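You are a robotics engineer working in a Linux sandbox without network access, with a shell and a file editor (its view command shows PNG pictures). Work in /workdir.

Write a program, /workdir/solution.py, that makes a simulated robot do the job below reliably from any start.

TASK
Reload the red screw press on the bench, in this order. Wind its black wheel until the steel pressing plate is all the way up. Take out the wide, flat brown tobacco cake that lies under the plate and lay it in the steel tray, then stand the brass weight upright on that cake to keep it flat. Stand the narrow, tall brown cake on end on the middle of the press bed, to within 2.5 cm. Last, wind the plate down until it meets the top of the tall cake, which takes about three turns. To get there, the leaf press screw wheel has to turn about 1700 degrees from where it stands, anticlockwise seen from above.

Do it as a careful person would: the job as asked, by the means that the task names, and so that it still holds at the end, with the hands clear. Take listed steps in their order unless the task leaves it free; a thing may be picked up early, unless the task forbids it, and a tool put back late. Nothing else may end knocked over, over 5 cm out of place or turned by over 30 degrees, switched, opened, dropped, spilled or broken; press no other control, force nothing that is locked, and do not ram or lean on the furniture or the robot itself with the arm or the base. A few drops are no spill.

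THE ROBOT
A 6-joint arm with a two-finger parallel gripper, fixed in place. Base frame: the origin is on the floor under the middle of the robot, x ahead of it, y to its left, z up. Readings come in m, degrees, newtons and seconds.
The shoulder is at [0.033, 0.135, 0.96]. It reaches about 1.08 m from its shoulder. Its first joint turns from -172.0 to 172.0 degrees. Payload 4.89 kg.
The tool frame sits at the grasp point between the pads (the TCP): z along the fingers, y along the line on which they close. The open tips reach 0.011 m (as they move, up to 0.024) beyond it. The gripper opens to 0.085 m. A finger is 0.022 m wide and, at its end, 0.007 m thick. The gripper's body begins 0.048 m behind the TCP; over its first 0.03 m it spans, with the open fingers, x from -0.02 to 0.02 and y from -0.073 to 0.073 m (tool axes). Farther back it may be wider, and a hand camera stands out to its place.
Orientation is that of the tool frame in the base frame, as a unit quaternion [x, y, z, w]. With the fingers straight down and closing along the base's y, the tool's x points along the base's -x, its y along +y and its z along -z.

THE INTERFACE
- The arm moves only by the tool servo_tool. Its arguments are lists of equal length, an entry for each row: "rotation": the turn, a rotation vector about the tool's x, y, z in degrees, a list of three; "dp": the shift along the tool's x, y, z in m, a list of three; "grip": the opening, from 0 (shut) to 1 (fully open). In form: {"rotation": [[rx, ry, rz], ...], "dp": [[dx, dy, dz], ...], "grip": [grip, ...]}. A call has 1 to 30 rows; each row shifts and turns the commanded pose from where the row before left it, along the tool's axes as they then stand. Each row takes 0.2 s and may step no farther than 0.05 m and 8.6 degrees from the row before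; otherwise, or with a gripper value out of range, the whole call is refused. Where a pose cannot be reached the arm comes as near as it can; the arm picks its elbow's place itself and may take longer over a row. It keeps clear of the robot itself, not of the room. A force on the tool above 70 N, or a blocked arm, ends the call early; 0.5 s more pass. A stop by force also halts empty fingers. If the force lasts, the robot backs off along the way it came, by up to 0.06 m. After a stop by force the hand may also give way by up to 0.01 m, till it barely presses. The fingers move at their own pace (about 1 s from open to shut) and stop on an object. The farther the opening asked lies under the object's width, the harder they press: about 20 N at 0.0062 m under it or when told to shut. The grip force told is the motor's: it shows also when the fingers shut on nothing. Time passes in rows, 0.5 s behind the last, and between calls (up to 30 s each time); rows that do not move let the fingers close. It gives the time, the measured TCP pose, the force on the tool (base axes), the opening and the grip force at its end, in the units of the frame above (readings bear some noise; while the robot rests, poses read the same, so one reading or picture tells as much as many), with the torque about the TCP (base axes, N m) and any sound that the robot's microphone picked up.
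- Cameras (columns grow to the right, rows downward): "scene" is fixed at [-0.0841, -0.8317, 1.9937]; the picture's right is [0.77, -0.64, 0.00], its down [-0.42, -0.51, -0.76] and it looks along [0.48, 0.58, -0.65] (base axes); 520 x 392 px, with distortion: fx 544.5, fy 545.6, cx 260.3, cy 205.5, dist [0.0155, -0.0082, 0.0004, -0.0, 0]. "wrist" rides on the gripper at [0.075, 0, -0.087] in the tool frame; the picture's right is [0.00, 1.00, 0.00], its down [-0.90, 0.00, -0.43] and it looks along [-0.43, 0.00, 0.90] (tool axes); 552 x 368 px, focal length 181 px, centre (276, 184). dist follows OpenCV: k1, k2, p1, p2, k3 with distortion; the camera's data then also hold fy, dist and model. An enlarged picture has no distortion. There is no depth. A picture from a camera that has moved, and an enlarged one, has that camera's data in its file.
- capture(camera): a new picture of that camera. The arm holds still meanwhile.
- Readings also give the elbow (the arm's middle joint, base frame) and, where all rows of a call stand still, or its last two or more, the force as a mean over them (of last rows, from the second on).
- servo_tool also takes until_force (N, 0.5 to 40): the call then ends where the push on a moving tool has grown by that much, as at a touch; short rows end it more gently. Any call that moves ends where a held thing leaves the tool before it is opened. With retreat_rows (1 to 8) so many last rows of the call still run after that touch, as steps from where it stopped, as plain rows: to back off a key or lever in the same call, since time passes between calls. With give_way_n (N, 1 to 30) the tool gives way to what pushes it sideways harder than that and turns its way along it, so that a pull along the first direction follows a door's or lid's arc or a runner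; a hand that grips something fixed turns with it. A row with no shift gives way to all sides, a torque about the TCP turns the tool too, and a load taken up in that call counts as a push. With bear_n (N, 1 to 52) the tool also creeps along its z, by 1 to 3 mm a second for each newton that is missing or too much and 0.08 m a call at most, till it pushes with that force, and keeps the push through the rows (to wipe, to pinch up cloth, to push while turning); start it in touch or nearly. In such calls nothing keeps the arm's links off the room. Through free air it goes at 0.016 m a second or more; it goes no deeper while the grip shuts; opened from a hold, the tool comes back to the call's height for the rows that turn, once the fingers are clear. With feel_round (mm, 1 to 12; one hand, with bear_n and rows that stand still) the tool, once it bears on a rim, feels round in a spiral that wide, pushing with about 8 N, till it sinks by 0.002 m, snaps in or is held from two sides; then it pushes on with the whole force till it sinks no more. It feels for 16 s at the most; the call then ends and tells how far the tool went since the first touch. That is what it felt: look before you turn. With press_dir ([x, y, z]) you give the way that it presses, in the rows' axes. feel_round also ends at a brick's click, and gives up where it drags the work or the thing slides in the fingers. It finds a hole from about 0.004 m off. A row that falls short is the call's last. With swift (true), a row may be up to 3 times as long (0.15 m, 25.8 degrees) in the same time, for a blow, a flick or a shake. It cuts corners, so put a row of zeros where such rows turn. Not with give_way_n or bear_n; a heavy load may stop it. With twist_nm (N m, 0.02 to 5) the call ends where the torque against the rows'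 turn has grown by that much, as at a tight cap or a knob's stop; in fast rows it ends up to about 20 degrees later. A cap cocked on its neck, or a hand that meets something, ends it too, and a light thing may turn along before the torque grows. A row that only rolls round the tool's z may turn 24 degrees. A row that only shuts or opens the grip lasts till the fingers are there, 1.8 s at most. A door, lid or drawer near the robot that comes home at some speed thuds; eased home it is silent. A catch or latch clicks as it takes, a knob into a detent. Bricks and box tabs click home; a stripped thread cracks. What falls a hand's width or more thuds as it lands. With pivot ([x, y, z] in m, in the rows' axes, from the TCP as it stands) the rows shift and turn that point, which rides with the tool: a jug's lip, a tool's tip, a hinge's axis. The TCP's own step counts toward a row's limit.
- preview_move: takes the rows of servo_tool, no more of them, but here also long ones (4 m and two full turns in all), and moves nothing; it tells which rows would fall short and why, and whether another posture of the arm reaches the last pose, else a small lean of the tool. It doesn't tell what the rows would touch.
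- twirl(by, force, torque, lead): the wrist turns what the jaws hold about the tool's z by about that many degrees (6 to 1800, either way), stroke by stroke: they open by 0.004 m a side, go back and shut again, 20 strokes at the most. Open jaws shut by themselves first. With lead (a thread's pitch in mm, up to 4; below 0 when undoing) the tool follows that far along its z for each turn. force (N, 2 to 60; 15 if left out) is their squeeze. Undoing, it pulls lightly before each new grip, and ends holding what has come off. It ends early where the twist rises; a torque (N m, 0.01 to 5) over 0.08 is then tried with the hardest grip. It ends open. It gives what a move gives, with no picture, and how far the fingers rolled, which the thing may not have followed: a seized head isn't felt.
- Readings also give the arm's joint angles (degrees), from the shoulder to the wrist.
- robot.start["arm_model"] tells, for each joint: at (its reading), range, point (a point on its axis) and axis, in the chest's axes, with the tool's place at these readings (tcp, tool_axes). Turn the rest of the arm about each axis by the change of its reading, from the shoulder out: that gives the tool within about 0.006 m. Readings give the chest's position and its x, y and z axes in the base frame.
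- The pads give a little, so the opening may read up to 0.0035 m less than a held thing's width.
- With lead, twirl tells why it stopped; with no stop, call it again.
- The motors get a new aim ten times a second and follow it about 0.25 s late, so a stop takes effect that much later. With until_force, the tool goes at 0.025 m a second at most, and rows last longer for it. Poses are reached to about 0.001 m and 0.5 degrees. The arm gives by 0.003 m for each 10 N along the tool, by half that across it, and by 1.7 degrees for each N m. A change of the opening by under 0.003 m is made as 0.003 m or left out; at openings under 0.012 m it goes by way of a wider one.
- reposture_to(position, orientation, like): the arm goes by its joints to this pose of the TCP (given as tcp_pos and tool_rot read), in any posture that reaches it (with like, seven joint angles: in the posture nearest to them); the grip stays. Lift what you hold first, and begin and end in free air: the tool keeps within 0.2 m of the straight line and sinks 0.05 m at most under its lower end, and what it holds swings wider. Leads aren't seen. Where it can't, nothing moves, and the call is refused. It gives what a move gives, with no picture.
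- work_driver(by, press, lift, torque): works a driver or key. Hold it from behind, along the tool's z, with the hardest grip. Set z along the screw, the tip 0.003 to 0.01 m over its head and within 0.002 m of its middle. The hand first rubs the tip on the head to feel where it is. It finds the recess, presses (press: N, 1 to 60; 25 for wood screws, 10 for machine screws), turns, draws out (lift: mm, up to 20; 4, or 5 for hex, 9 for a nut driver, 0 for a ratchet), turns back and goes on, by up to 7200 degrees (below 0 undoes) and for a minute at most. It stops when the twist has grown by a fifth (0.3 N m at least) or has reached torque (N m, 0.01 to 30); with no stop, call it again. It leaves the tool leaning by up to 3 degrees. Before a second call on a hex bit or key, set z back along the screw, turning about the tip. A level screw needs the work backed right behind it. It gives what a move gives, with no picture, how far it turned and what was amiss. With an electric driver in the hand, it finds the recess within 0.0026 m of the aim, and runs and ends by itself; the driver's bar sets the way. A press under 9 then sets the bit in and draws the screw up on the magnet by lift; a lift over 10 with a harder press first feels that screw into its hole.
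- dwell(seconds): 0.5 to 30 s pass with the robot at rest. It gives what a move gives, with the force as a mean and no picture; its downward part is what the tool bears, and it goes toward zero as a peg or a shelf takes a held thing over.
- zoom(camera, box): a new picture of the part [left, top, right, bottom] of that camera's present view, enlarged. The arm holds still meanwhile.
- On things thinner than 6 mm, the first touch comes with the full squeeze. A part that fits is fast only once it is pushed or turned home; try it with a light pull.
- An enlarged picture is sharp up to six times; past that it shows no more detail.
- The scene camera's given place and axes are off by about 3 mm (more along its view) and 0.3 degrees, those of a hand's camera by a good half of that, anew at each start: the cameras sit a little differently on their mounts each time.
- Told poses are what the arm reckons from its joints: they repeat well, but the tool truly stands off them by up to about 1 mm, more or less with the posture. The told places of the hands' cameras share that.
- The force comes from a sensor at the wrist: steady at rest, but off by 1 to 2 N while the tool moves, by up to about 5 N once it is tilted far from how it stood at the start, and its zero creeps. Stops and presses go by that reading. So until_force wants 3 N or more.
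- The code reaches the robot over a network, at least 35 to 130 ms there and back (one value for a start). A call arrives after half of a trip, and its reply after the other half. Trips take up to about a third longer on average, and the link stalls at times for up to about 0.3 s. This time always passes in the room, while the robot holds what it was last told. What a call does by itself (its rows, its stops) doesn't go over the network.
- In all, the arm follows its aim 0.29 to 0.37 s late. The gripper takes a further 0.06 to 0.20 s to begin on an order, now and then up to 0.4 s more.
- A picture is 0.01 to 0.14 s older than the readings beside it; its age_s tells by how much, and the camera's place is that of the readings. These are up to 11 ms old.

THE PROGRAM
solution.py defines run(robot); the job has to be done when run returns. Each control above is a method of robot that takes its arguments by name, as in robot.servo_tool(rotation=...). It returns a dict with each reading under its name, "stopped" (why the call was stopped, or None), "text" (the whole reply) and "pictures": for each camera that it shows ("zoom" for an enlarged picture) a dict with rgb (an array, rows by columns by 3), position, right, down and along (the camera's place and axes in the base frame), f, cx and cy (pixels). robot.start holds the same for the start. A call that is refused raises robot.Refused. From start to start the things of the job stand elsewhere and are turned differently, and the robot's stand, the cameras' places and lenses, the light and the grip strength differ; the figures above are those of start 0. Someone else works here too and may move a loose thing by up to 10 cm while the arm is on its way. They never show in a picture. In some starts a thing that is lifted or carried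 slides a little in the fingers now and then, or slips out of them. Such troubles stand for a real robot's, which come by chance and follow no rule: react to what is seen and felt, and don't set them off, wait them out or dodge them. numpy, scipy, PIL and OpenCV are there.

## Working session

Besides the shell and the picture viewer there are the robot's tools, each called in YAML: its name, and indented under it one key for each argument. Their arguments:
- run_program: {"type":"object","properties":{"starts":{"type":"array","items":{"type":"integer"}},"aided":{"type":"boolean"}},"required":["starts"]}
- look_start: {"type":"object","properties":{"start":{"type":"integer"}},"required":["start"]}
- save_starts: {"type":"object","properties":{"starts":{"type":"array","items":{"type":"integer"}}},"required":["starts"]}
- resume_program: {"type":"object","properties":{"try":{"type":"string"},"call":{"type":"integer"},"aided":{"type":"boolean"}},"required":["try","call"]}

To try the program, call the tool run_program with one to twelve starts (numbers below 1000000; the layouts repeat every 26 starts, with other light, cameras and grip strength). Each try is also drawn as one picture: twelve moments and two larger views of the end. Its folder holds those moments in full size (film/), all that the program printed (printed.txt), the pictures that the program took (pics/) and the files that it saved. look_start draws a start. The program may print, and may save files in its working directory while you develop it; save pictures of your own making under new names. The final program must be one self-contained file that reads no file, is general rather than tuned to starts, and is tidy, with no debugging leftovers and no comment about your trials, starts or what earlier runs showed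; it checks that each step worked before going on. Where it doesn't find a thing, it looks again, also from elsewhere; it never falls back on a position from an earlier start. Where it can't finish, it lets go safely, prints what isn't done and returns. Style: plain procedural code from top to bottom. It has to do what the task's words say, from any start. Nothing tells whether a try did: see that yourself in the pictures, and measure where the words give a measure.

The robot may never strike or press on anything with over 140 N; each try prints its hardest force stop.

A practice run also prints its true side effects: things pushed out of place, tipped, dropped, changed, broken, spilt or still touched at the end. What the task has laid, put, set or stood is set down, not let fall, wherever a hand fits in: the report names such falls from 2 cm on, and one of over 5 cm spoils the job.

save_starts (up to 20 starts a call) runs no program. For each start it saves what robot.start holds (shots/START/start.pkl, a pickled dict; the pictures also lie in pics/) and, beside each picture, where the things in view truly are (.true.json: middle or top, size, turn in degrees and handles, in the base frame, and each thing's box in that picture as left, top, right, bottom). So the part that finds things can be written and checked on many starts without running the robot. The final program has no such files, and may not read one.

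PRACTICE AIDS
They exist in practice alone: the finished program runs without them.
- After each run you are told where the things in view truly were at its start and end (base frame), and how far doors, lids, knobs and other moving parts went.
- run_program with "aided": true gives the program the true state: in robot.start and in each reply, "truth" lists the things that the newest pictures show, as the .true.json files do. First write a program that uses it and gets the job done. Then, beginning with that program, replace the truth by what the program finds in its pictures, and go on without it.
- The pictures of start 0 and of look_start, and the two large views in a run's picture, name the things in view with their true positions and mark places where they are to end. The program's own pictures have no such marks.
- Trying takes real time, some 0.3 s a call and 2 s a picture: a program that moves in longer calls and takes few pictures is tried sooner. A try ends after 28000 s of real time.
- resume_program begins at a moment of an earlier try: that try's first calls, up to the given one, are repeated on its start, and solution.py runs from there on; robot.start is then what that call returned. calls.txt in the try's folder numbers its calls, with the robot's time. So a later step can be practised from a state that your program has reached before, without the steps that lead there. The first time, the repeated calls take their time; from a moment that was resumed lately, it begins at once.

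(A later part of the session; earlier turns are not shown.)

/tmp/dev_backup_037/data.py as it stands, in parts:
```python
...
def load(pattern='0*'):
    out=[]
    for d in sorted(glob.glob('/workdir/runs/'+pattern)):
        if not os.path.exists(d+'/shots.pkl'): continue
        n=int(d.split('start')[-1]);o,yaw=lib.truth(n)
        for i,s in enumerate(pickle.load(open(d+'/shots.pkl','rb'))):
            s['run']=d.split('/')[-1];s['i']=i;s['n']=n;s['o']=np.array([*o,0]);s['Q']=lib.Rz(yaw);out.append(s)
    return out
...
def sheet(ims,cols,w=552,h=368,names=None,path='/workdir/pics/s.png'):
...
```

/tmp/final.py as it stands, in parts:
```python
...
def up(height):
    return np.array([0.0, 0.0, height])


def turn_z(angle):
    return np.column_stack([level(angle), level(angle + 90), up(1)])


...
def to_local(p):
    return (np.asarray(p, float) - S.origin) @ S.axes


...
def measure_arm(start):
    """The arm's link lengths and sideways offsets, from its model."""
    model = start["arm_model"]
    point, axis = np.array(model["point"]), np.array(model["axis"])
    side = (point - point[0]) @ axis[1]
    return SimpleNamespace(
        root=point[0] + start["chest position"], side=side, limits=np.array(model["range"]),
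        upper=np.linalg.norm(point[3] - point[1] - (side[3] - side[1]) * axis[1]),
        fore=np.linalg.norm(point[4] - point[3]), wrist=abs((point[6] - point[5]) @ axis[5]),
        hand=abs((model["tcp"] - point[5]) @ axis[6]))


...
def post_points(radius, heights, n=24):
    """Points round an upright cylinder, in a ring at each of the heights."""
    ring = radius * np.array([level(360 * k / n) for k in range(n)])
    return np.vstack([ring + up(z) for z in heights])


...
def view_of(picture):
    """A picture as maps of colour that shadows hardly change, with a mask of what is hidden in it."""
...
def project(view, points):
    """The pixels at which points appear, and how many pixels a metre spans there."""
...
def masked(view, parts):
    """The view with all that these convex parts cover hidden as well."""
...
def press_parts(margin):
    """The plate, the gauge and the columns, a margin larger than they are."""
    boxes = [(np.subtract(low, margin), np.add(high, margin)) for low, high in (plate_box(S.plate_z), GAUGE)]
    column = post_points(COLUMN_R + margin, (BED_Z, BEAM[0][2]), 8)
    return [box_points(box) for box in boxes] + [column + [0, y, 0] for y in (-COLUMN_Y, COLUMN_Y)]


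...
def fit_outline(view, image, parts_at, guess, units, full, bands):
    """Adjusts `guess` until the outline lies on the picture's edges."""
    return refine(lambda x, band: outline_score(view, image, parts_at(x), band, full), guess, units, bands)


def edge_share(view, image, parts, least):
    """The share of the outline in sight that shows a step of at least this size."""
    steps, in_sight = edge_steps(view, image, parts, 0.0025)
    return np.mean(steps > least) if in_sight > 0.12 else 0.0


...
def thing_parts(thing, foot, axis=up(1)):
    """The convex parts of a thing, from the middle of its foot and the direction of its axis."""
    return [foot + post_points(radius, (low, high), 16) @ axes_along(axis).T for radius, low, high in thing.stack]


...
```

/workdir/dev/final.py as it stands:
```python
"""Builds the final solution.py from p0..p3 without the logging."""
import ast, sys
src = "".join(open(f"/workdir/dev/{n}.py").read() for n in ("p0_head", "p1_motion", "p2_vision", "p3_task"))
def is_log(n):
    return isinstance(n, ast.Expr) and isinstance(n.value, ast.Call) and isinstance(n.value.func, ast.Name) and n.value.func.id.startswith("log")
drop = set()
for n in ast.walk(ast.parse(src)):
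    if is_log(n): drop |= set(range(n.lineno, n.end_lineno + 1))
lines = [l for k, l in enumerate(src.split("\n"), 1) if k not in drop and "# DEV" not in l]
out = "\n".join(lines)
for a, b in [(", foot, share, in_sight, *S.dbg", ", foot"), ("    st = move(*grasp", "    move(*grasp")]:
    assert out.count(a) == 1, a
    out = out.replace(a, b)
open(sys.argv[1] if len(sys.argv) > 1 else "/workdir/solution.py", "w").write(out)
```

run_program:
  starts: [208,209,210,211,212,213,214,215,216,217,218,231]

```text
start 208: the program ran to its end; ended at 284 s after 162 calls; force stops 0; side effects: none; picture: runs/038_start208/film.png
truly, at the start (base frame, m): leaf press screw wheel middle [0.789, -0.118, 1.119], turned to 1700.0 degrees (shut 0.0, open 2240.0); parts tray top [0.75, -0.39, 0.824], turned -180.0 degrees; test weight middle [0.55, -0.25, 0.851], turned 90.0 degrees; pressed tobacco cake middle [0.56, -0.1, 0.842], turned 90.0 degrees; leaf drying cabinet vent damper middle [0.647, 0.32, 1.43], turned to -0.0 degrees (shut 0.0, open 90.0)
truly, at the end (base frame, m): leaf press screw wheel middle [0.778, -0.129, 1.119], turned to 1093.4 degrees (shut 0.0, open 2240.0); pressed tobacco cake middle [0.733, -0.389, 0.836], turned 32.0 degrees; parts tray top [0.75, -0.39, 0.824], turned -180.0 degrees; test weight middle [0.731, -0.387, 0.879], turned 87.0 degrees; parts tray middle [0.75, -0.39, 0.835], turned -180.0 degrees; leaf press platen middle [0.78, -0.12, 0.912], slid to 0.0273 (shut 0.0, open 0.056); gloves drawer middle [0.645, -0.2, 0.701], slid to 0.0 (shut 0.0, open 0.348); leaf conditioner door middle [0.59, -0.721, 0.993], turned to 0.0 degrees (shut 0.0, open 110.0)
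truly, parts that move: leaf press screw wheel turns from 0 (shut) to 2240 (open) degrees: 1700 at the start, -0 to 1700 on the way, 1093.4 at the end; leaf drying cabinet vent damper turns from 0 (shut) to 90 (open) degrees: -0 at the start, -0 to -0 on the way, -0 at the end; leaf press needle turns from 0 (shut) to 180 (open) degrees: -0 at the start, -0 to -0 on the way, -0 at the end; leaf press platen slides from 0 (shut) to 56 (open) mm: 42.5 at the start, 0 to 42.5 on the way, 27.3 at the end; gloves drawer slides from 0 (shut) to 348 (open) mm: 0 at the start, 0 to 0 on the way, 0 at the end; leaf conditioner door turns from 0 (shut) to 110 (open) degrees: 0 at the start, 0 to 0 on the way, 0 at the end; tags drawer slides from 0 (shut) to 348 (open) mm: 0 at the start, 0 to 0 on the way, 0 at the end
The press is reloaded.

start 209: the program ran to its end; ended at 276 s after 143 calls; force stops 0; side effects: none; picture: runs/038_start209/film.png
truly, at the start (base frame, m): leaf press screw wheel middle [0.839, 0.232, 1.119], turned to 1700.0 degrees (shut 0.0, open 2240.0); parts tray top [0.8, -0.04, 0.824], turned -180.0 degrees; test weight middle [0.6, 0.1, 0.851], turned 90.0 degrees; pressed tobacco cake middle [0.61, 0.25, 0.842], turned 90.0 degrees
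truly, at the end (base frame, m): leaf press screw wheel middle [0.828, 0.221, 1.119], turned to 1094.9 degrees (shut 0.0, open 2240.0); pressed tobacco cake middle [0.781, -0.039, 0.836], turned 96.0 degrees; parts tray top [0.8, -0.04, 0.824], turned -180.0 degrees; test weight middle [0.78, -0.039, 0.879], turned 61.0 degrees; parts tray middle [0.8, -0.04, 0.835], turned -180.0 degrees; gloves drawer middle [0.695, 0.15, 0.701], slid to 0.0 (shut 0.0, open 0.348); leaf press platen middle [0.83, 0.23, 0.912], slid to 0.0274 (shut 0.0, open 0.056); leaf conditioner door middle [0.64, -0.371, 0.993], turned to 0.0 degrees (shut 0.0, open 110.0)
truly, parts that move: leaf press screw wheel turns from 0 (shut) to 2240 (open) degrees: 1700 at the start, -0 to 1700 on the way, 1094.9 at the end; leaf press needle turns from 0 (shut) to 180 (open) degrees: -0 at the start, -0 to -0 on the way, -0 at the end; leaf press platen slides from 0 (shut) to 56 (open) mm: 42.5 at the start, 0 to 42.5 on the way, 27.4 at the end; gloves drawer slides from 0 (shut) to 348 (open) mm: 0 at the start, 0 to 0 on the way, 0 at the end; leaf conditioner door turns from 0 (shut) to 110 (open) degrees: 0 at the start, 0 to 0 on the way, 0 at the end; tags drawer slides from 0 (shut) to 348 (open) mm: 0 at the start, 0 to 0 on the way, 0 at the end
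The press is reloaded.

start 210: the program ran to its end; ended at 288 s after 155 calls; force stops 0; side effects: none; picture: runs/038_start210/film.png
truly, at the start (base frame, m): leaf press screw wheel middle [0.686, -0.359, 1.119], turned to 1700.0 degrees (shut 0.0, open 2240.0); pressed tobacco cake middle [0.679, -0.354, 0.862], turned 45.0 degrees; parts tray top [0.467, -0.523, 0.824], turned 135.0 degrees; test weight middle [0.424, -0.283, 0.851], turned 45.0 degrees; pressed tobacco cake middle [0.537, -0.184, 0.842], turned 45.0 degrees; leaf press bed top [0.679, -0.354, 0.85], turned -135.0 degrees
truly, at the end (base frame, m): leaf press screw wheel middle [0.671, -0.358, 1.119], turned to 1094.8 degrees (shut 0.0, open 2240.0); pressed tobacco cake middle [0.455, -0.508, 0.836], turned 55.0 degrees; parts tray top [0.467, -0.523, 0.824], turned 135.0 degrees; test weight middle [0.457, -0.504, 0.879], turned 38.0 degrees; pressed tobacco cake middle [0.681, -0.353, 0.872], turned 19.0 degrees; leaf press bed top [0.679, -0.354, 0.85], turned -135.0 degrees; parts tray middle [0.467, -0.523, 0.835], turned 135.0 degrees; gloves drawer middle [0.527, -0.315, 0.701], slid to 0.0 (shut 0.0, open 0.348); leaf press platen middle [0.679, -0.354, 0.912], slid to 0.0274 (shut 0.0, open 0.056); leaf conditioner door middle [0.119, -0.644, 0.993], turned to 0.0 degrees (shut 0.0, open 110.0)
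truly, parts that move: leaf press screw wheel turns from 0 (shut) to 2240 (open) degrees: 1700 at the start, -0 to 1700 on the way, 1094.8 at the end; leaf press needle turns from 0 (shut) to 180 (open) degrees: -0 at the start, -0 to -0 on the way, -0 at the end; leaf press platen slides from 0 (shut) to 56 (open) mm: 42.5 at the start, 0 to 42.5 on the way, 27.4 at the end; gloves drawer slides from 0 (shut) to 348 (open) mm: 0 at the start, 0 to 0 on the way, 0 at the end; leaf conditioner door turns from 0 (shut) to 110 (open) degrees: 0 at the start, 0 to 0 on the way, 0 at the end; tags drawer slides from 0 (shut) to 348 (open) mm: 0 at the start, 0 to 0 on the way, 0 at the end
The press is reloaded.

start 211: the program ran to its end; ended at 281 s after 149 calls; force stops 0; side effects: none; picture: runs/038_start211/film.png
truly, at the start (base frame, m): leaf press screw wheel middle [0.739, 0.332, 1.119], turned to 1700.0 degrees (shut 0.0, open 2240.0); parts tray top [0.7, 0.06, 0.824], turned -180.0 degrees; test weight middle [0.5, 0.2, 0.851], turned 90.0 degrees; pressed tobacco cake middle [0.51, 0.35, 0.842], turned 90.0 degrees; leaf conditioner door middle [0.539, -0.271, 0.993], turned to 0.0 degrees (shut 0.0, open 110.0)
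truly, at the end (base frame, m): leaf press screw wheel middle [0.728, 0.321, 1.119], turned to 1094.8 degrees (shut 0.0, open 2240.0); pressed tobacco cake middle [0.682, 0.061, 0.836], turned 85.0 degrees; test weight middle [0.682, 0.06, 0.879], turned 43.0 degrees; parts tray middle [0.7, 0.06, 0.835], turned -180.0 degrees; leaf conditioner door middle [0.539, -0.271, 0.993], turned to 0.0 degrees (shut 0.0, open 110.0); gloves drawer middle [0.595, 0.25, 0.701], slid to 0.0 (shut 0.0, open 0.348); leaf press platen middle [0.73, 0.33, 0.912], slid to 0.0274 (shut 0.0, open 0.056)
truly, parts that move: leaf press screw wheel turns from 0 (shut) to 2240 (open) degrees: 1700 at the start, 0 to 1700.1 on the way, 1094.8 at the end; leaf conditioner door turns from 0 (shut) to 110 (open) degrees: 0 at the start, 0 to 0 on the way, 0 at the end; leaf press needle turns from 0 (shut) to 180 (open) degrees: -0 at the start, -0 to -0 on the way, -0 at the end; leaf press platen slides from 0 (shut) to 56 (open) mm: 42.5 at the start, 0 to 42.5 on the way, 27.4 at the end; gloves drawer slides from 0 (shut) to 348 (open) mm: 0 at the start, 0 to 0 on the way, 0 at the end; tags drawer slides from 0 (shut) to 348 (open) mm: 0 at the start, 0 to 0 on the way, 0 at the end
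The press is reloaded.

start 212: the program ran to its end; ended at 283 s after 152 calls; force stops 0; side effects: none; picture: runs/038_start212/film.png
truly, at the start (base frame, m): leaf press screw wheel middle [0.789, 0.082, 1.119], turned to 1700.0 degrees (shut 0.0, open 2240.0); parts tray top [0.75, -0.19, 0.824], turned -180.0 degrees; test weight middle [0.55, -0.05, 0.851], turned 90.0 degrees; pressed tobacco cake middle [0.56, 0.1, 0.842], turned 90.0 degrees
truly, at the end (base frame, m): leaf press screw wheel middle [0.778, 0.071, 1.119], turned to 1094.8 degrees (shut 0.0, open 2240.0); pressed tobacco cake middle [0.732, -0.19, 0.836], turned 79.0 degrees; parts tray top [0.75, -0.19, 0.824], turned -180.0 degrees; test weight middle [0.732, -0.19, 0.879], turned 80.0 degrees; parts tray middle [0.75, -0.19, 0.835], turned -180.0 degrees; leaf press platen middle [0.78, 0.08, 0.912], slid to 0.0274 (shut 0.0, open 0.056); gloves drawer middle [0.645, 0.0, 0.701], slid to 0.0 (shut 0.0, open 0.348); leaf conditioner door middle [0.59, -0.521, 0.993], turned to 0.0 degrees (shut 0.0, open 110.0)
truly, parts that move: leaf press screw wheel turns from 0 (shut) to 2240 (open) degrees: 1700 at the start, -0 to 1700.2 on the way, 1094.8 at the end; leaf press needle turns from 0 (shut) to 180 (open) degrees: -0 at the start, -0 to -0 on the way, -0 at the end; leaf press platen slides from 0 (shut) to 56 (open) mm: 42.5 at the start, 0 to 42.5 on the way, 27.4 at the end; gloves drawer slides from 0 (shut) to 348 (open) mm: 0 at the start, 0 to 0 on the way, 0 at the end; leaf conditioner door turns from 0 (shut) to 110 (open) degrees: 0 at the start, 0 to 0 on the way, 0 at the end; tags drawer slides from 0 (shut) to 348 (open) mm: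 0 at the start, 0 to 0 on the way, 0 at the end
The press is reloaded.

start 213: the program ran to its end; ended at 307 s after 155 calls; force stops 0; side effects: none; picture: runs/038_start213/film.png
truly, at the start (base frame, m): leaf press screw wheel middle [0.324, 0.722, 1.119], turned to 1700.0 degrees (shut 0.0, open 2240.0); pressed tobacco cake middle [0.318, 0.714, 0.862], turned 135.0 degrees; parts tray top [0.488, 0.502, 0.824], turned -135.0 degrees; test weight middle [0.247, 0.46, 0.851], turned 135.0 degrees; pressed tobacco cake middle [0.148, 0.573, 0.842], turned 135.0 degrees; leaf press bed top [0.318, 0.714, 0.85], turned -45.0 degrees; leaf conditioner door middle [0.609, 0.154, 0.993], turned to 0.0 degrees (shut 0.0, open 110.0)
truly, at the end (base frame, m): leaf press screw wheel middle [0.323, 0.706, 1.119], turned to 1094.7 degrees (shut 0.0, open 2240.0); pressed tobacco cake middle [0.474, 0.491, 0.836], turned 137.0 degrees; parts tray top [0.488, 0.502, 0.824], turned -135.0 degrees; test weight middle [0.473, 0.493, 0.879], turned 94.0 degrees; pressed tobacco cake middle [0.316, 0.717, 0.872], turned 84.0 degrees; leaf press bed top [0.318, 0.714, 0.85], turned -45.0 degrees; parts tray middle [0.488, 0.502, 0.835], turned -135.0 degrees; leaf conditioner door middle [0.609, 0.154, 0.993], turned to 0.0 degrees (shut 0.0, open 110.0); gloves drawer middle [0.279, 0.562, 0.701], slid to 0.0 (shut 0.0, open 0.348); leaf press platen middle [0.318, 0.714, 0.912], slid to 0.0274 (shut 0.0, open 0.056)
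truly, parts that move: leaf press screw wheel turns from 0 (shut) to 2240 (open) degrees: 1700 at the start, 0 to 1700 on the way, 1094.7 at the end; leaf conditioner door turns from 0 (shut) to 110 (open) degrees: 0 at the start, 0 to 0 on the way, 0 at the end; leaf press needle turns from 0 (shut) to 180 (open) degrees: -0 at the start, -0 to -0 on the way, -0 at the end; leaf press platen slides from 0 (shut) to 56 (open) mm: 42.5 at the start, 0 to 42.5 on the way, 27.4 at the end; gloves drawer slides from 0 (shut) to 348 (open) mm: 0 at the start, 0 to 0 on the way, 0 at the end; tags drawer slides from 0 (shut) to 348 (open) mm: 0 at the start, 0 to 0 on the way, 0 at the end
The press is reloaded.

start 214: the program ran to its end; ended at 288 s after 157 calls; force stops 0; side effects: none; picture: runs/038_start214/film.png
truly, at the start (base frame, m): leaf press screw wheel middle [0.789, 0.082, 1.119], turned to 1700.0 degrees (shut 0.0, open 2240.0); parts tray top [0.75, -0.19, 0.824], turned -180.0 degrees; test weight middle [0.55, -0.05, 0.851], turned 90.0 degrees; pressed tobacco cake middle [0.56, 0.1, 0.842], turned 90.0 degrees
truly, at the end (base frame, m): leaf press screw wheel middle [0.778, 0.071, 1.119], turned to 1094.5 degrees (shut 0.0, open 2240.0); pressed tobacco cake middle [0.731, -0.192, 0.836], turned 77.0 degrees; parts tray top [0.75, -0.19, 0.824], turned -180.0 degrees; test weight middle [0.729, -0.195, 0.879], turned 80.0 degrees; parts tray middle [0.75, -0.19, 0.835], turned -180.0 degrees; gloves drawer middle [0.645, 0.0, 0.701], slid to 0.0 (shut 0.0, open 0.348); leaf press platen middle [0.78, 0.08, 0.912], slid to 0.0274 (shut 0.0, open 0.056); leaf conditioner door middle [0.59, -0.521, 0.993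], turned to 0.0 degrees (shut 0.0, open 110.0)
truly, parts that move: leaf press screw wheel turns from 0 (shut) to 2240 (open) degrees: 1700 at the start, -0 to 1701.3 on the way, 1094.5 at the end; leaf press needle turns from 0 (shut) to 180 (open) degrees: -0 at the start, -0 to -0 on the way, -0 at the end; leaf press platen slides from 0 (shut) to 56 (open) mm: 42.5 at the start, 0 to 42.5 on the way, 27.4 at the end; gloves drawer slides from 0 (shut) to 348 (open) mm: 0 at the start, 0 to 0 on the way, 0 at the end; leaf conditioner door turns from 0 (shut) to 110 (open) degrees: 0 at the start, 0 to 0 on the way, 0 at the end; tags drawer slides from 0 (shut) to 348 (open) mm: 0 at the start, 0 to 0 on the way, 0 at the end
The press is reloaded.

start 215: the program ran to its end; ended at 409 s after 214 calls; force stops 0; side effects: none; picture: runs/038_start215/film.png
truly, at the start (base frame, m): leaf press screw wheel middle [0.789, 0.082, 1.119], turned to 1700.0 degrees (shut 0.0, open 2240.0); parts tray top [0.75, -0.19, 0.824], turned -180.0 degrees; test weight middle [0.55, -0.05, 0.851], turned 90.0 degrees; pressed tobacco cake middle [0.56, 0.1, 0.842], turned 90.0 degrees
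truly, at the end (base frame, m): leaf press screw wheel middle [0.778, 0.071, 1.119], turned to 1094.2 degrees (shut 0.0, open 2240.0); pressed tobacco cake middle [0.746, -0.193, 0.836], turned 88.0 degrees; parts tray top [0.75, -0.19, 0.824], turned -180.0 degrees; test weight middle [0.747, -0.193, 0.879], turned 71.0 degrees; parts tray middle [0.75, -0.19, 0.835], turned -180.0 degrees; leaf press platen middle [0.78, 0.08, 0.912], slid to 0.0274 (shut 0.0, open 0.056); gloves drawer middle [0.645, 0.0, 0.701], slid to 0.0 (shut 0.0, open 0.348); leaf conditioner door middle [0.59, -0.521, 0.993], turned to 0.0 degrees (shut 0.0, open 110.0)
truly, parts that move: leaf press screw wheel turns from 0 (shut) to 2240 (open) degrees: 1700 at the start, -0 to 1700.3 on the way, 1094.2 at the end; leaf press needle turns from 0 (shut) to 180 (open) degrees: -0 at the start, -0 to -0 on the way, -0 at the end; leaf press platen slides from 0 (shut) to 56 (open) mm: 42.5 at the start, 0 to 42.5 on the way, 27.4 at the end; gloves drawer slides from 0 (shut) to 348 (open) mm: 0 at the start, 0 to 0 on the way, 0 at the end; leaf conditioner door turns from 0 (shut) to 110 (open) degrees: 0 at the start, 0 to 0 on the way, 0 at the end; tags drawer slides from 0 (shut) to 348 (open) mm: 0 at the start, 0 to 0 on the way, 0 at the end
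The press is reloaded.

start 216: the program ran to its end; ended at 296 s after 161 calls; force stops 0; side effects: none; picture: runs/038_start216/film.png
truly, at the start (base frame, m): leaf press screw wheel middle [0.282, -0.789, 1.119], turned to 1700.0 degrees (shut 0.0, open 2240.0); parts tray top [0.01, -0.75, 0.824], turned 90.0 degrees; test weight middle [0.15, -0.55, 0.851], turned 0.0 degrees; pressed tobacco cake middle [0.3, -0.56, 0.842], turned 0.0 degrees; leaf press bed top [0.28, -0.78, 0.85], turned 180.0 degrees
truly, at the end (base frame, m): leaf press screw wheel middle [0.271, -0.778, 1.119], turned to 1094.7 degrees (shut 0.0, open 2240.0); pressed tobacco cake middle [0.01, -0.732, 0.836], turned -15.0 degrees; parts tray top [0.01, -0.75, 0.824], turned 90.0 degrees; test weight middle [0.011, -0.734, 0.879], turned -16.0 degrees; parts tray middle [0.01, -0.75, 0.835], turned 90.0 degrees; gloves drawer middle [0.2, -0.645, 0.701], slid to 0.0 (shut 0.0, open 0.348); leaf press platen middle [0.28, -0.78, 0.912], slid to 0.0274 (shut 0.0, open 0.056); leaf conditioner door middle [-0.321, -0.589, 0.993], turned to 0.0 degrees (shut 0.0, open 110.0)
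truly, parts that move: leaf press screw wheel turns from 0 (shut) to 2240 (open) degrees: 1700 at the start, -0 to 1700 on the way, 1094.7 at the end; leaf press needle turns from 0 (shut) to 180 (open) degrees: -0 at the start, -0 to -0 on the way, -0 at the end; leaf press platen slides from 0 (shut) to 56 (open) mm: 42.5 at the start, 0 to 42.5 on the way, 27.4 at the end; gloves drawer slides from 0 (shut) to 348 (open) mm: 0 at the start, 0 to 0 on the way, 0 at the end; leaf conditioner door turns from 0 (shut) to 110 (open) degrees: 0 at the start, 0 to 0 on the way, 0 at the end; tags drawer slides from 0 (shut) to 348 (open) mm: 0 at the start, 0 to 0 on the way, 0 at the end
The press is reloaded.

start 217: the program ran to its end; ended at 283 s after 152 calls; force stops 0; side effects: none; picture: runs/038_start217/film.png
truly, at the start (base frame, m): leaf press screw wheel middle [0.686, -0.288, 1.119], turned to 1700.0 degrees (shut 0.0, open 2240.0); parts tray top [0.467, -0.453, 0.824], turned 135.0 degrees; test weight middle [0.424, -0.212, 0.851], turned 45.0 degrees; pressed tobacco cake middle [0.537, -0.113, 0.842], turned 45.0 degrees
truly, at the end (base frame, m): leaf press screw wheel middle [0.671, -0.288, 1.119], turned to 1094.6 degrees (shut 0.0, open 2240.0); pressed tobacco cake middle [0.453, -0.442, 0.836], turned 53.0 degrees; parts tray top [0.467, -0.453, 0.824], turned 135.0 degrees; test weight middle [0.45, -0.443, 0.879], turned 38.0 degrees; parts tray middle [0.467, -0.453, 0.835], turned 135.0 degrees; gloves drawer middle [0.527, -0.244, 0.701], slid to 0.0 (shut 0.0, open 0.348); leaf press platen middle [0.679, -0.283, 0.912], slid to 0.0274 (shut 0.0, open 0.056); leaf conditioner door middle [0.119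, -0.573, 0.993], turned to 0.0 degrees (shut 0.0, open 110.0)
truly, parts that move: leaf press screw wheel turns from 0 (shut) to 2240 (open) degrees: 1700 at the start, -0 to 1700.5 on the way, 1094.6 at the end; leaf press needle turns from 0 (shut) to 180 (open) degrees: -0 at the start, -0 to -0 on the way, -0 at the end; leaf press platen slides from 0 (shut) to 56 (open) mm: 42.5 at the start, 0 to 42.5 on the way, 27.4 at the end; gloves drawer slides from 0 (shut) to 348 (open) mm: 0 at the start, 0 to 0 on the way, 0 at the end; leaf conditioner door turns from 0 (shut) to 110 (open) degrees: 0 at the start, 0 to 0 on the way, 0 at the end; tags drawer slides from 0 (shut) to 348 (open) mm: 0 at the start, 0 to 0 on the way, 0 at the end
The press is reloaded.

start 218: the program ran to its end; ended at 272 s after 144 calls; force stops 0; side effects: none; picture: runs/038_start218/film.png
truly, at the start (base frame, m): leaf press screw wheel middle [0.686, -0.359, 1.119], turned to 1700.0 degrees (shut 0.0, open 2240.0); pressed tobacco cake middle [0.679, -0.354, 0.862], turned 45.0 degrees; parts tray top [0.467, -0.523, 0.824], turned 135.0 degrees; test weight middle [0.424, -0.283, 0.851], turned 45.0 degrees; pressed tobacco cake middle [0.537, -0.184, 0.842], turned 45.0 degrees; leaf press bed top [0.679, -0.354, 0.85], turned -135.0 degrees
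truly, at the end (base frame, m): leaf press screw wheel middle [0.671, -0.358, 1.119], turned to 1094.6 degrees (shut 0.0, open 2240.0); pressed tobacco cake middle [0.457, -0.51, 0.836], turned 55.0 degrees; parts tray top [0.467, -0.523, 0.824], turned 135.0 degrees; test weight middle [0.458, -0.508, 0.879], turned 36.0 degrees; pressed tobacco cake middle [0.68, -0.352, 0.872], turned 19.0 degrees; leaf press bed top [0.679, -0.354, 0.85], turned -135.0 degrees; parts tray middle [0.467, -0.523, 0.835], turned 135.0 degrees; gloves drawer middle [0.527, -0.315, 0.701], slid to 0.0 (shut 0.0, open 0.348); leaf press platen middle [0.679, -0.354, 0.912], slid to 0.0274 (shut 0.0, open 0.056); leaf conditioner door middle [0.119, -0.644, 0.993], turned to 0.0 degrees (shut 0.0, open 110.0)
truly, parts that move: leaf press screw wheel turns from 0 (shut) to 2240 (open) degrees: 1700 at the start, -0 to 1700 on the way, 1094.6 at the end; leaf press needle turns from 0 (shut) to 180 (open) degrees: -0 at the start, -0 to -0 on the way, -0 at the end; leaf press platen slides from 0 (shut) to 56 (open) mm: 42.5 at the start, 0 to 42.5 on the way, 27.4 at the end; gloves drawer slides from 0 (shut) to 348 (open) mm: 0 at the start, 0 to 0 on the way, 0 at the end; leaf conditioner door turns from 0 (shut) to 110 (open) degrees: 0 at the start, 0 to 0 on the way, 0 at the end; tags drawer slides from 0 (shut) to 348 (open) mm: 0 at the start, 0 to 0 on the way, 0 at the end
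The press is reloaded.

start 231: the program ran to its end; ended at 302 s after 163 calls; force stops 0; side effects: none; picture: runs/038_start231/film.png
truly, at the start (base frame, m): leaf press screw wheel middle [0.282, -0.789, 1.119], turned to 1700.0 degrees (shut 0.0, open 2240.0); parts tray top [0.01, -0.75, 0.824], turned 90.0 degrees; test weight middle [0.15, -0.55, 0.851], turned 0.0 degrees; pressed tobacco cake middle [0.3, -0.56, 0.842], turned 0.0 degrees; leaf conditioner door middle [-0.321, -0.589, 0.993], turned to 0.0 degrees (shut 0.0, open 110.0)
truly, at the end (base frame, m): leaf press screw wheel middle [0.271, -0.778, 1.119], turned to 1094.7 degrees (shut 0.0, open 2240.0); pressed tobacco cake middle [0.012, -0.731, 0.836], turned -19.0 degrees; parts tray top [0.01, -0.75, 0.824], turned 90.0 degrees; test weight middle [0.014, -0.729, 0.879], turned -8.0 degrees; parts tray middle [0.01, -0.75, 0.835], turned 90.0 degrees; gloves drawer middle [0.2, -0.645, 0.701], slid to 0.0 (shut 0.0, open 0.348); leaf press platen middle [0.28, -0.78, 0.912], slid to 0.0274 (shut 0.0, open 0.056); leaf conditioner door middle [-0.321, -0.589, 0.993], turned to 0.0 degrees (shut 0.0, open 110.0)
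truly, parts that move: leaf press screw wheel turns from 0 (shut) to 2240 (open) degrees: 1700 at the start, -0 to 1700 on the way, 1094.7 at the end; leaf conditioner door turns from 0 (shut) to 110 (open) degrees: 0 at the start, 0 to 0 on the way, 0 at the end; leaf press needle turns from 0 (shut) to 180 (open) degrees: -0 at the start, -0 to -0 on the way, -0 at the end; leaf press platen slides from 0 (shut) to 56 (open) mm: 42.5 at the start, 0 to 42.5 on the way, 27.4 at the end; gloves drawer slides from 0 (shut) to 348 (open) mm: 0 at the start, 0 to 0 on the way, 0 at the end; tags drawer slides from 0 (shut) to 348 (open) mm: 0 at the start, 0 to 0 on the way, 0 at the end
The press is reloaded.
```

View /workdir/runs/038_start215/film.png

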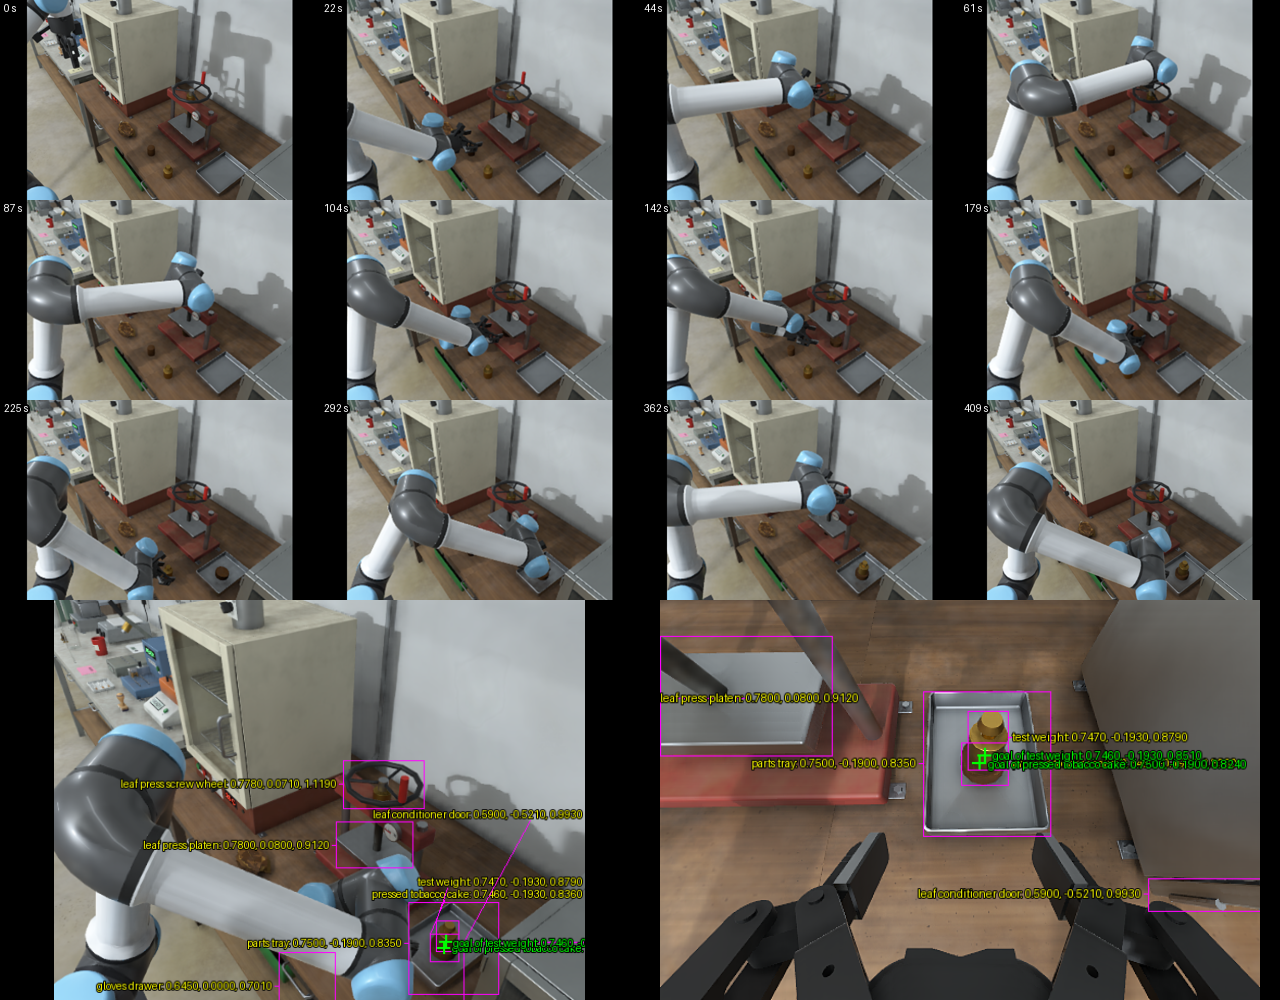

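```bash
cd /workdir/runs/038_start215; ls; ls pics | head -100 | tr '\n' ' '; cat printed.txt; sed -n 55,175p calls.txt | cut -c1-200
```

```text
calls.txt
film
film.png
pics
printed.txt
solution.py
000_scene.json 000_scene.png 000_wrist.json 000_wrist.png 005_zoom.json 005_zoom.png 006_zoom.json 006_zoom.png 009_zoom.json 009_zoom.png 012_zoom.json 012_zoom.png 014_zoom.json 014_zoom.png 058_zoom.json 058_zoom.png 061_zoom.json 061_zoom.png 066_zoom.json 066_zoom.png 068_zoom.json 068_zoom.png 073_zoom.json 073_zoom.png 075_zoom.json 075_zoom.png 081_zoom.json 081_zoom.png 085_zoom.json 085_zoom.png 088_zoom.json 088_zoom.png 090_zoom.json 090_zoom.png 093_zoom.json 093_zoom.png 097_zoom.json 097_zoom.png 102_zoom.json 102_zoom.png 103_zoom.json 103_zoom.png 106_zoom.json 106_zoom.png 108_zoom.json 108_zoom.png 117_zoom.json 117_zoom.png 119_zoom.json 119_zoom.png 122_zoom.json 122_zoom.png 127_zoom.json 127_zoom.png 135_zoom.json 135_zoom.png 136_zoom.json 136_zoom.png 138_zoom.json 138_zoom.png 140_zoom.json 140_zoom.png 142_zoom.json 142_zoom.png 153_zoom.json 153_zoom.png 155_zoom.json 155_zoom.png 157_zoom.json 157_zoom.png 159_zoom.json 159_zoom.png 160_zoom.json 160_zoom.png 163_zoom.json 163_zoom.png 165_zoom.json 165_zoom.png 169_zoom.json 169_zoom.png 170_zoom.json 170_zoom.png 180_zoom.json 180_zoom.png 185_zoom.json 185_zoom.png 187_zoom.json 187_zoom.png 189_zoom.json 189_zoom.png 199_zoom.json 199_zoom.png 203_zoom.json 203_zoom.png 205_zoom.json 205_zoom.png 216_zoom.json 216_zoom.png 218_zoom.json 218_zoom.png The press is reloaded.
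55 110.5 s zoom
56 112.0 s servo_tool
57 112.0 s zoom
58 113.2 s servo_tool
59 115.4 s servo_tool
60 116.3 s servo_tool
61 117.2 s servo_tool
62 117.2 s zoom
63 119.4 s servo_tool
64 120.3 s servo_tool
65 121.2 s servo_tool
66 121.3 s zoom
67 124.0 s servo_tool
68 124.1 s zoom
69 126.3 s servo_tool
70 126.4 s zoom
71 142.1 s servo_tool
72 142.2 s zoom
73 144.8 s servo_tool
74 145.7 s servo_tool
75 146.6 s servo_tool
76 146.7 s zoom
77 149.1 s servo_tool
78 150.1 s servo_tool
79 151.0 s servo_tool
80 151.1 s zoom
81 168.1 s zoom
82 169.9 s servo_tool
83 170.0 s zoom
84 171.4 s servo_tool
85 171.5 s zoom
86 174.5 s servo_tool
87 176.7 s servo_tool
88 178.9 s servo_tool
89 181.0 s servo_tool
90 182.3 s servo_tool
91 184.7 s servo_tool
92 185.8 s servo_tool
93 185.8 s zoom
94 187.8 s servo_tool
95 187.9 s zoom
96 189.3 s servo_tool
97 189.4 s zoom
98 192.4 s servo_tool
99 194.5 s servo_tool
100 200.5 s servo_tool
101 200.6 s zoom
102 204.4 s servo_tool
103 207.5 s servo_tool
104 209.9 s servo_tool
105 211.2 s servo_tool
106 213.5 s servo_tool
107 214.6 s servo_tool
108 214.7 s zoom
109 214.8 s zoom
110 217.3 s servo_tool
111 217.4 s zoom
112 220.2 s servo_tool
113 220.3 s zoom
114 222.0 s servo_tool
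115 222.1 s zoom
116 225.2 s servo_tool
117 227.8 s servo_tool
118 230.8 s servo_tool
119 232.6 s servo_tool
120 234.9 s servo_tool
121 236.2 s servo_tool
122 238.0 s servo_tool
123 238.9 s servo_tool
124 239.0 s zoom
125 241.1 s servo_tool
126 241.2 s zoom
127 243.7 s servo_tool
128 243.8 s zoom
129 245.7 s servo_tool
130 245.8 s zoom
131 275.4 s zoom
132 277.4 s servo_tool
133 277.5 s zoom
134 279.1 s servo_tool
135 279.1 s zoom
136 282.2 s servo_tool
137 284.5 s servo_tool
138 288.0 s servo_tool
139 288.1 s zoom
140 288.5 s zoom
141 292.1 s servo_tool
142 293.6 s servo_tool
143 296.5 s servo_tool
144 297.8 s servo_tool
145 300.1 s servo_tool
146 301.7 s servo_tool
147 302.6 s servo_tool
148 303.5 s servo_tool
149 303.6 s zoom
150 306.4 s servo_tool
151 307.3 s servo_tool
152 308.2 s servo_tool
153 308.2 s zoom
154 311.4 s servo_tool
155 311.5 s zoom
156 312.9 s servo_tool
157 312.9 s zoom
158 315.9 s servo_tool
159 317.6 s servo_tool
160 321.9 s servo_tool
161 323.2 s servo_tool
162 325.8 s servo_tool
163 327.1 s servo_tool
164 329.5 s servo_tool
165 331.0 s servo_tool
166 331.1 s zoom
167 332.9 s servo_tool
168 333.8 s servo_tool
169 334.7 s servo_tool
170 334.8 s zoom
171 336.2 s servo_tool
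172 336.3 s zoom
173 339.4 s servo_tool
174 341.7 s servo_tool
175 343.8 s servo_tool
```

```bash
cd /workdir; cat > dev/sheet.py <<'EOF'
import sys,cv2,numpy as np,glob,os
d,lo,hi=sys.argv[1],int(sys.argv[2]),int(sys.argv[3])
fs=[f for f in sorted(glob.glob(f'/workdir/runs/{d}/pics/*_zoom.png')) if lo<=int(os.path.basename(f)[:3])<=hi]
ims=[]
for f in fs:
    im=cv2.resize(cv2.imread(f),(300,200),interpolation=cv2.INTER_AREA); cv2.putText(im,os.path.basename(f)[:3],(3,15),0,0.5,(0,255,255),1); ims.append(im)
while len(ims)%5: ims.append(np.zeros_like(ims[0]))
cv2.imwrite('/tmp/sheet.png',np.vstack([np.hstack(ims[i:i+5]) for i in range(0,len(ims),5)]))
EOF
python3 dev/sheet.py 038_start215 58 160
```

```text
(no output)
```

View /tmp/sheet.png

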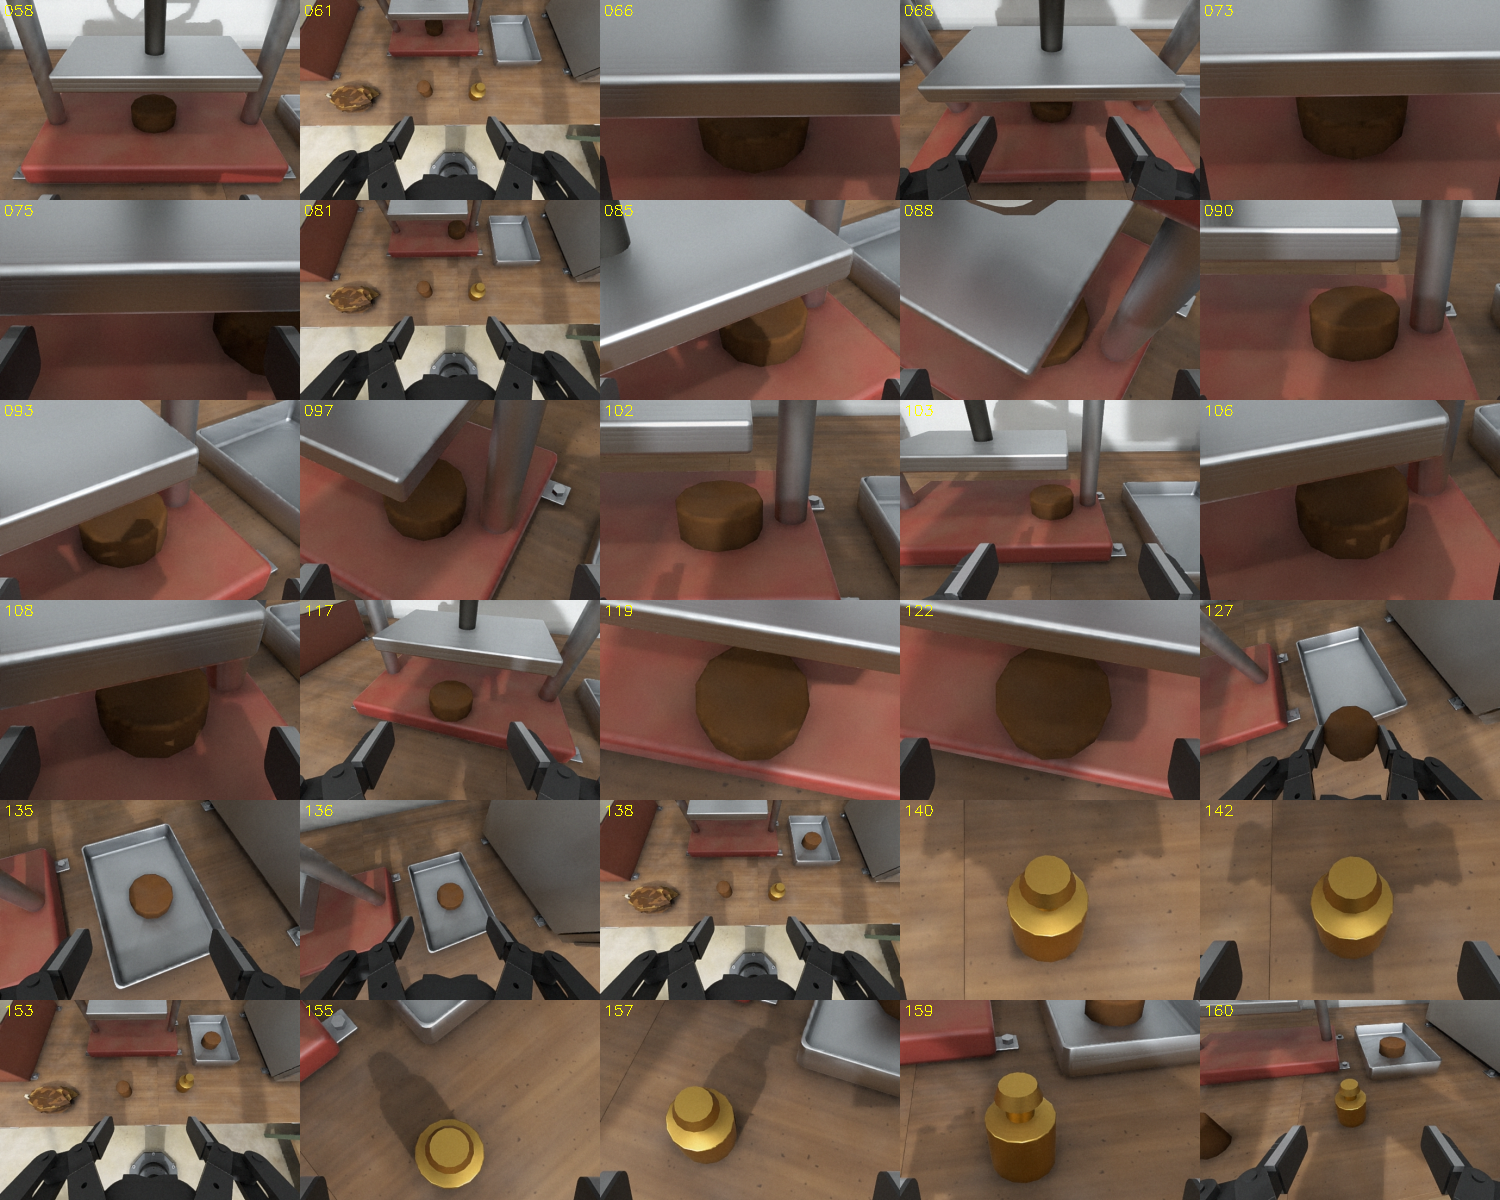

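```bash
cd /workdir; cat runs/038_start215/pics/205_zoom.json; cat > dev/tallcheck.py <<'EOF'
"""usage: tallcheck.py RUN start:x,y,yaw ...   (true middle of the platen and the press's yaw, base frame)"""
import sys,cv2,json,glob,numpy as np
sys.path.insert(0,'/workdir'); import importlib.util
sp=importlib.util.spec_from_file_location('f','/tmp/final.py'); F=importlib.util.module_from_spec(sp); sp.loader.exec_module(F)
S=F.S; ims=[]
for a in sys.argv[2:]:
    n,r=a.split(':'); x,y,yaw=map(float,r.split(','))
    S.origin,S.axes=np.array([x,y,0]),F.turn_z(yaw)
    best=None
    for f in sorted(glob.glob(f'/workdir/runs/{sys.argv[1]}_start{n}/pics/*_zoom.json')):
        j=json.load(open(f)); j=j.get('camera',j) if isinstance(j.get('camera'),dict) else j
        p=F.to_local(j['position']); al=np.array(j['along'])@S.axes
        if abs(p[1])<0.09 and p[0]<-0.2 and p[2]<1.06 and al[0]>0.7: best=f,j
    f,j=best; j=dict(j); j['rgb']=cv2.imread(f[:-4]+'png')[...,::-1].copy()
    v=F.view_of(j); S.plate_z=0.895; S.tray=None; S.foot={}; S.bench_yellow=0
    m=F.masked(v,F.press_parts(0.002))
    xy=F.fit_outline(m,m.yellow,lambda q:F.thing_parts(F.TALL,np.r_[q,F.BED_Z]),np.zeros(2),[1,1],0.3,(0.01,0.005,0.002))
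    print(n,f[-13:-10],'off middle mm',(xy*1000).round(1),'share %.2f'%F.edge_share(m,m.yellow,F.thing_parts(F.TALL,np.r_[xy,F.BED_Z]),0.06))
    im=cv2.convertScaleAbs(j['rgb'][...,::-1].copy(),alpha=1.5)
    for rad,c in((0.019,(0,255,0)),(0.044,(0,255,255))):
        cv2.polylines(im,[F.project(v,F.post_points(rad,[F.BED_Z],40))[0].round().astype(np.int32)],True,c,1)
    c=F.project(v,F.up(0.86))[0].astype(int); im=cv2.getRectSubPix(im,(300,180),(float(c[0]),float(c[1])-10))
    cv2.putText(im,n,(3,15),0,0.5,(0,255,255),1); ims.append(im)
while len(ims)%4: ims.append(np.zeros_like(ims[0]))
cv2.imwrite('/tmp/sheet.png',np.vstack([np.hstack(ims[i:i+4]) for i in range(0,len(ims),4)]))
EOF
python3 dev/tallcheck.py 038 208:0.78,-0.12,0 209:0.83,0.23,0 210:0.679,-0.354,-45 211:0.73,0.33,0 212:0.78,0.08,0 213:0.318,0.714,45 214:0.78,0.08,0 215:0.78,0.08,0 216:0.28,-0.78,-90 217:0.679,-0.283,-45 218:0.679,-0.354,-45 231:0.28,-0.78,-90
```

```text
{"position": [0.6061, 0.0705, 0.9937], "right": [0.1266, -0.992, -0.0032], "down": [-0.6811, -0.0846, -0.7273], "along": [0.7212, 0.0942, -0.6863], "f": 554.2, "cx": 282.1, "cy": 156.4, "age_s": 0.025}208 189 off middle mm [-0.4  3.5] share 1.00
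209 173 off middle mm [-2.5  4.2] share 1.00
210 183 off middle mm [-4.1  3.7] share 1.00
211 176 off middle mm [ 1.8 -1.7] share 1.00
212 182 off middle mm [-1.4  1.3] share 1.00
213 183 off middle mm [-0.5  6.8] share 1.00
214 185 off middle mm [-2.9 -4.1] share 1.00
215 246 off middle mm [-0.1  1.9] share 1.00
216 190 off middle mm [-2.3  3.4] share 1.00
217 182 off middle mm [-3.2 -2.5] share 1.00
218 171 off middle mm [-4.4  5.3] share 1.00
231 193 off middle mm [0.9 0.7] share 1.00
```

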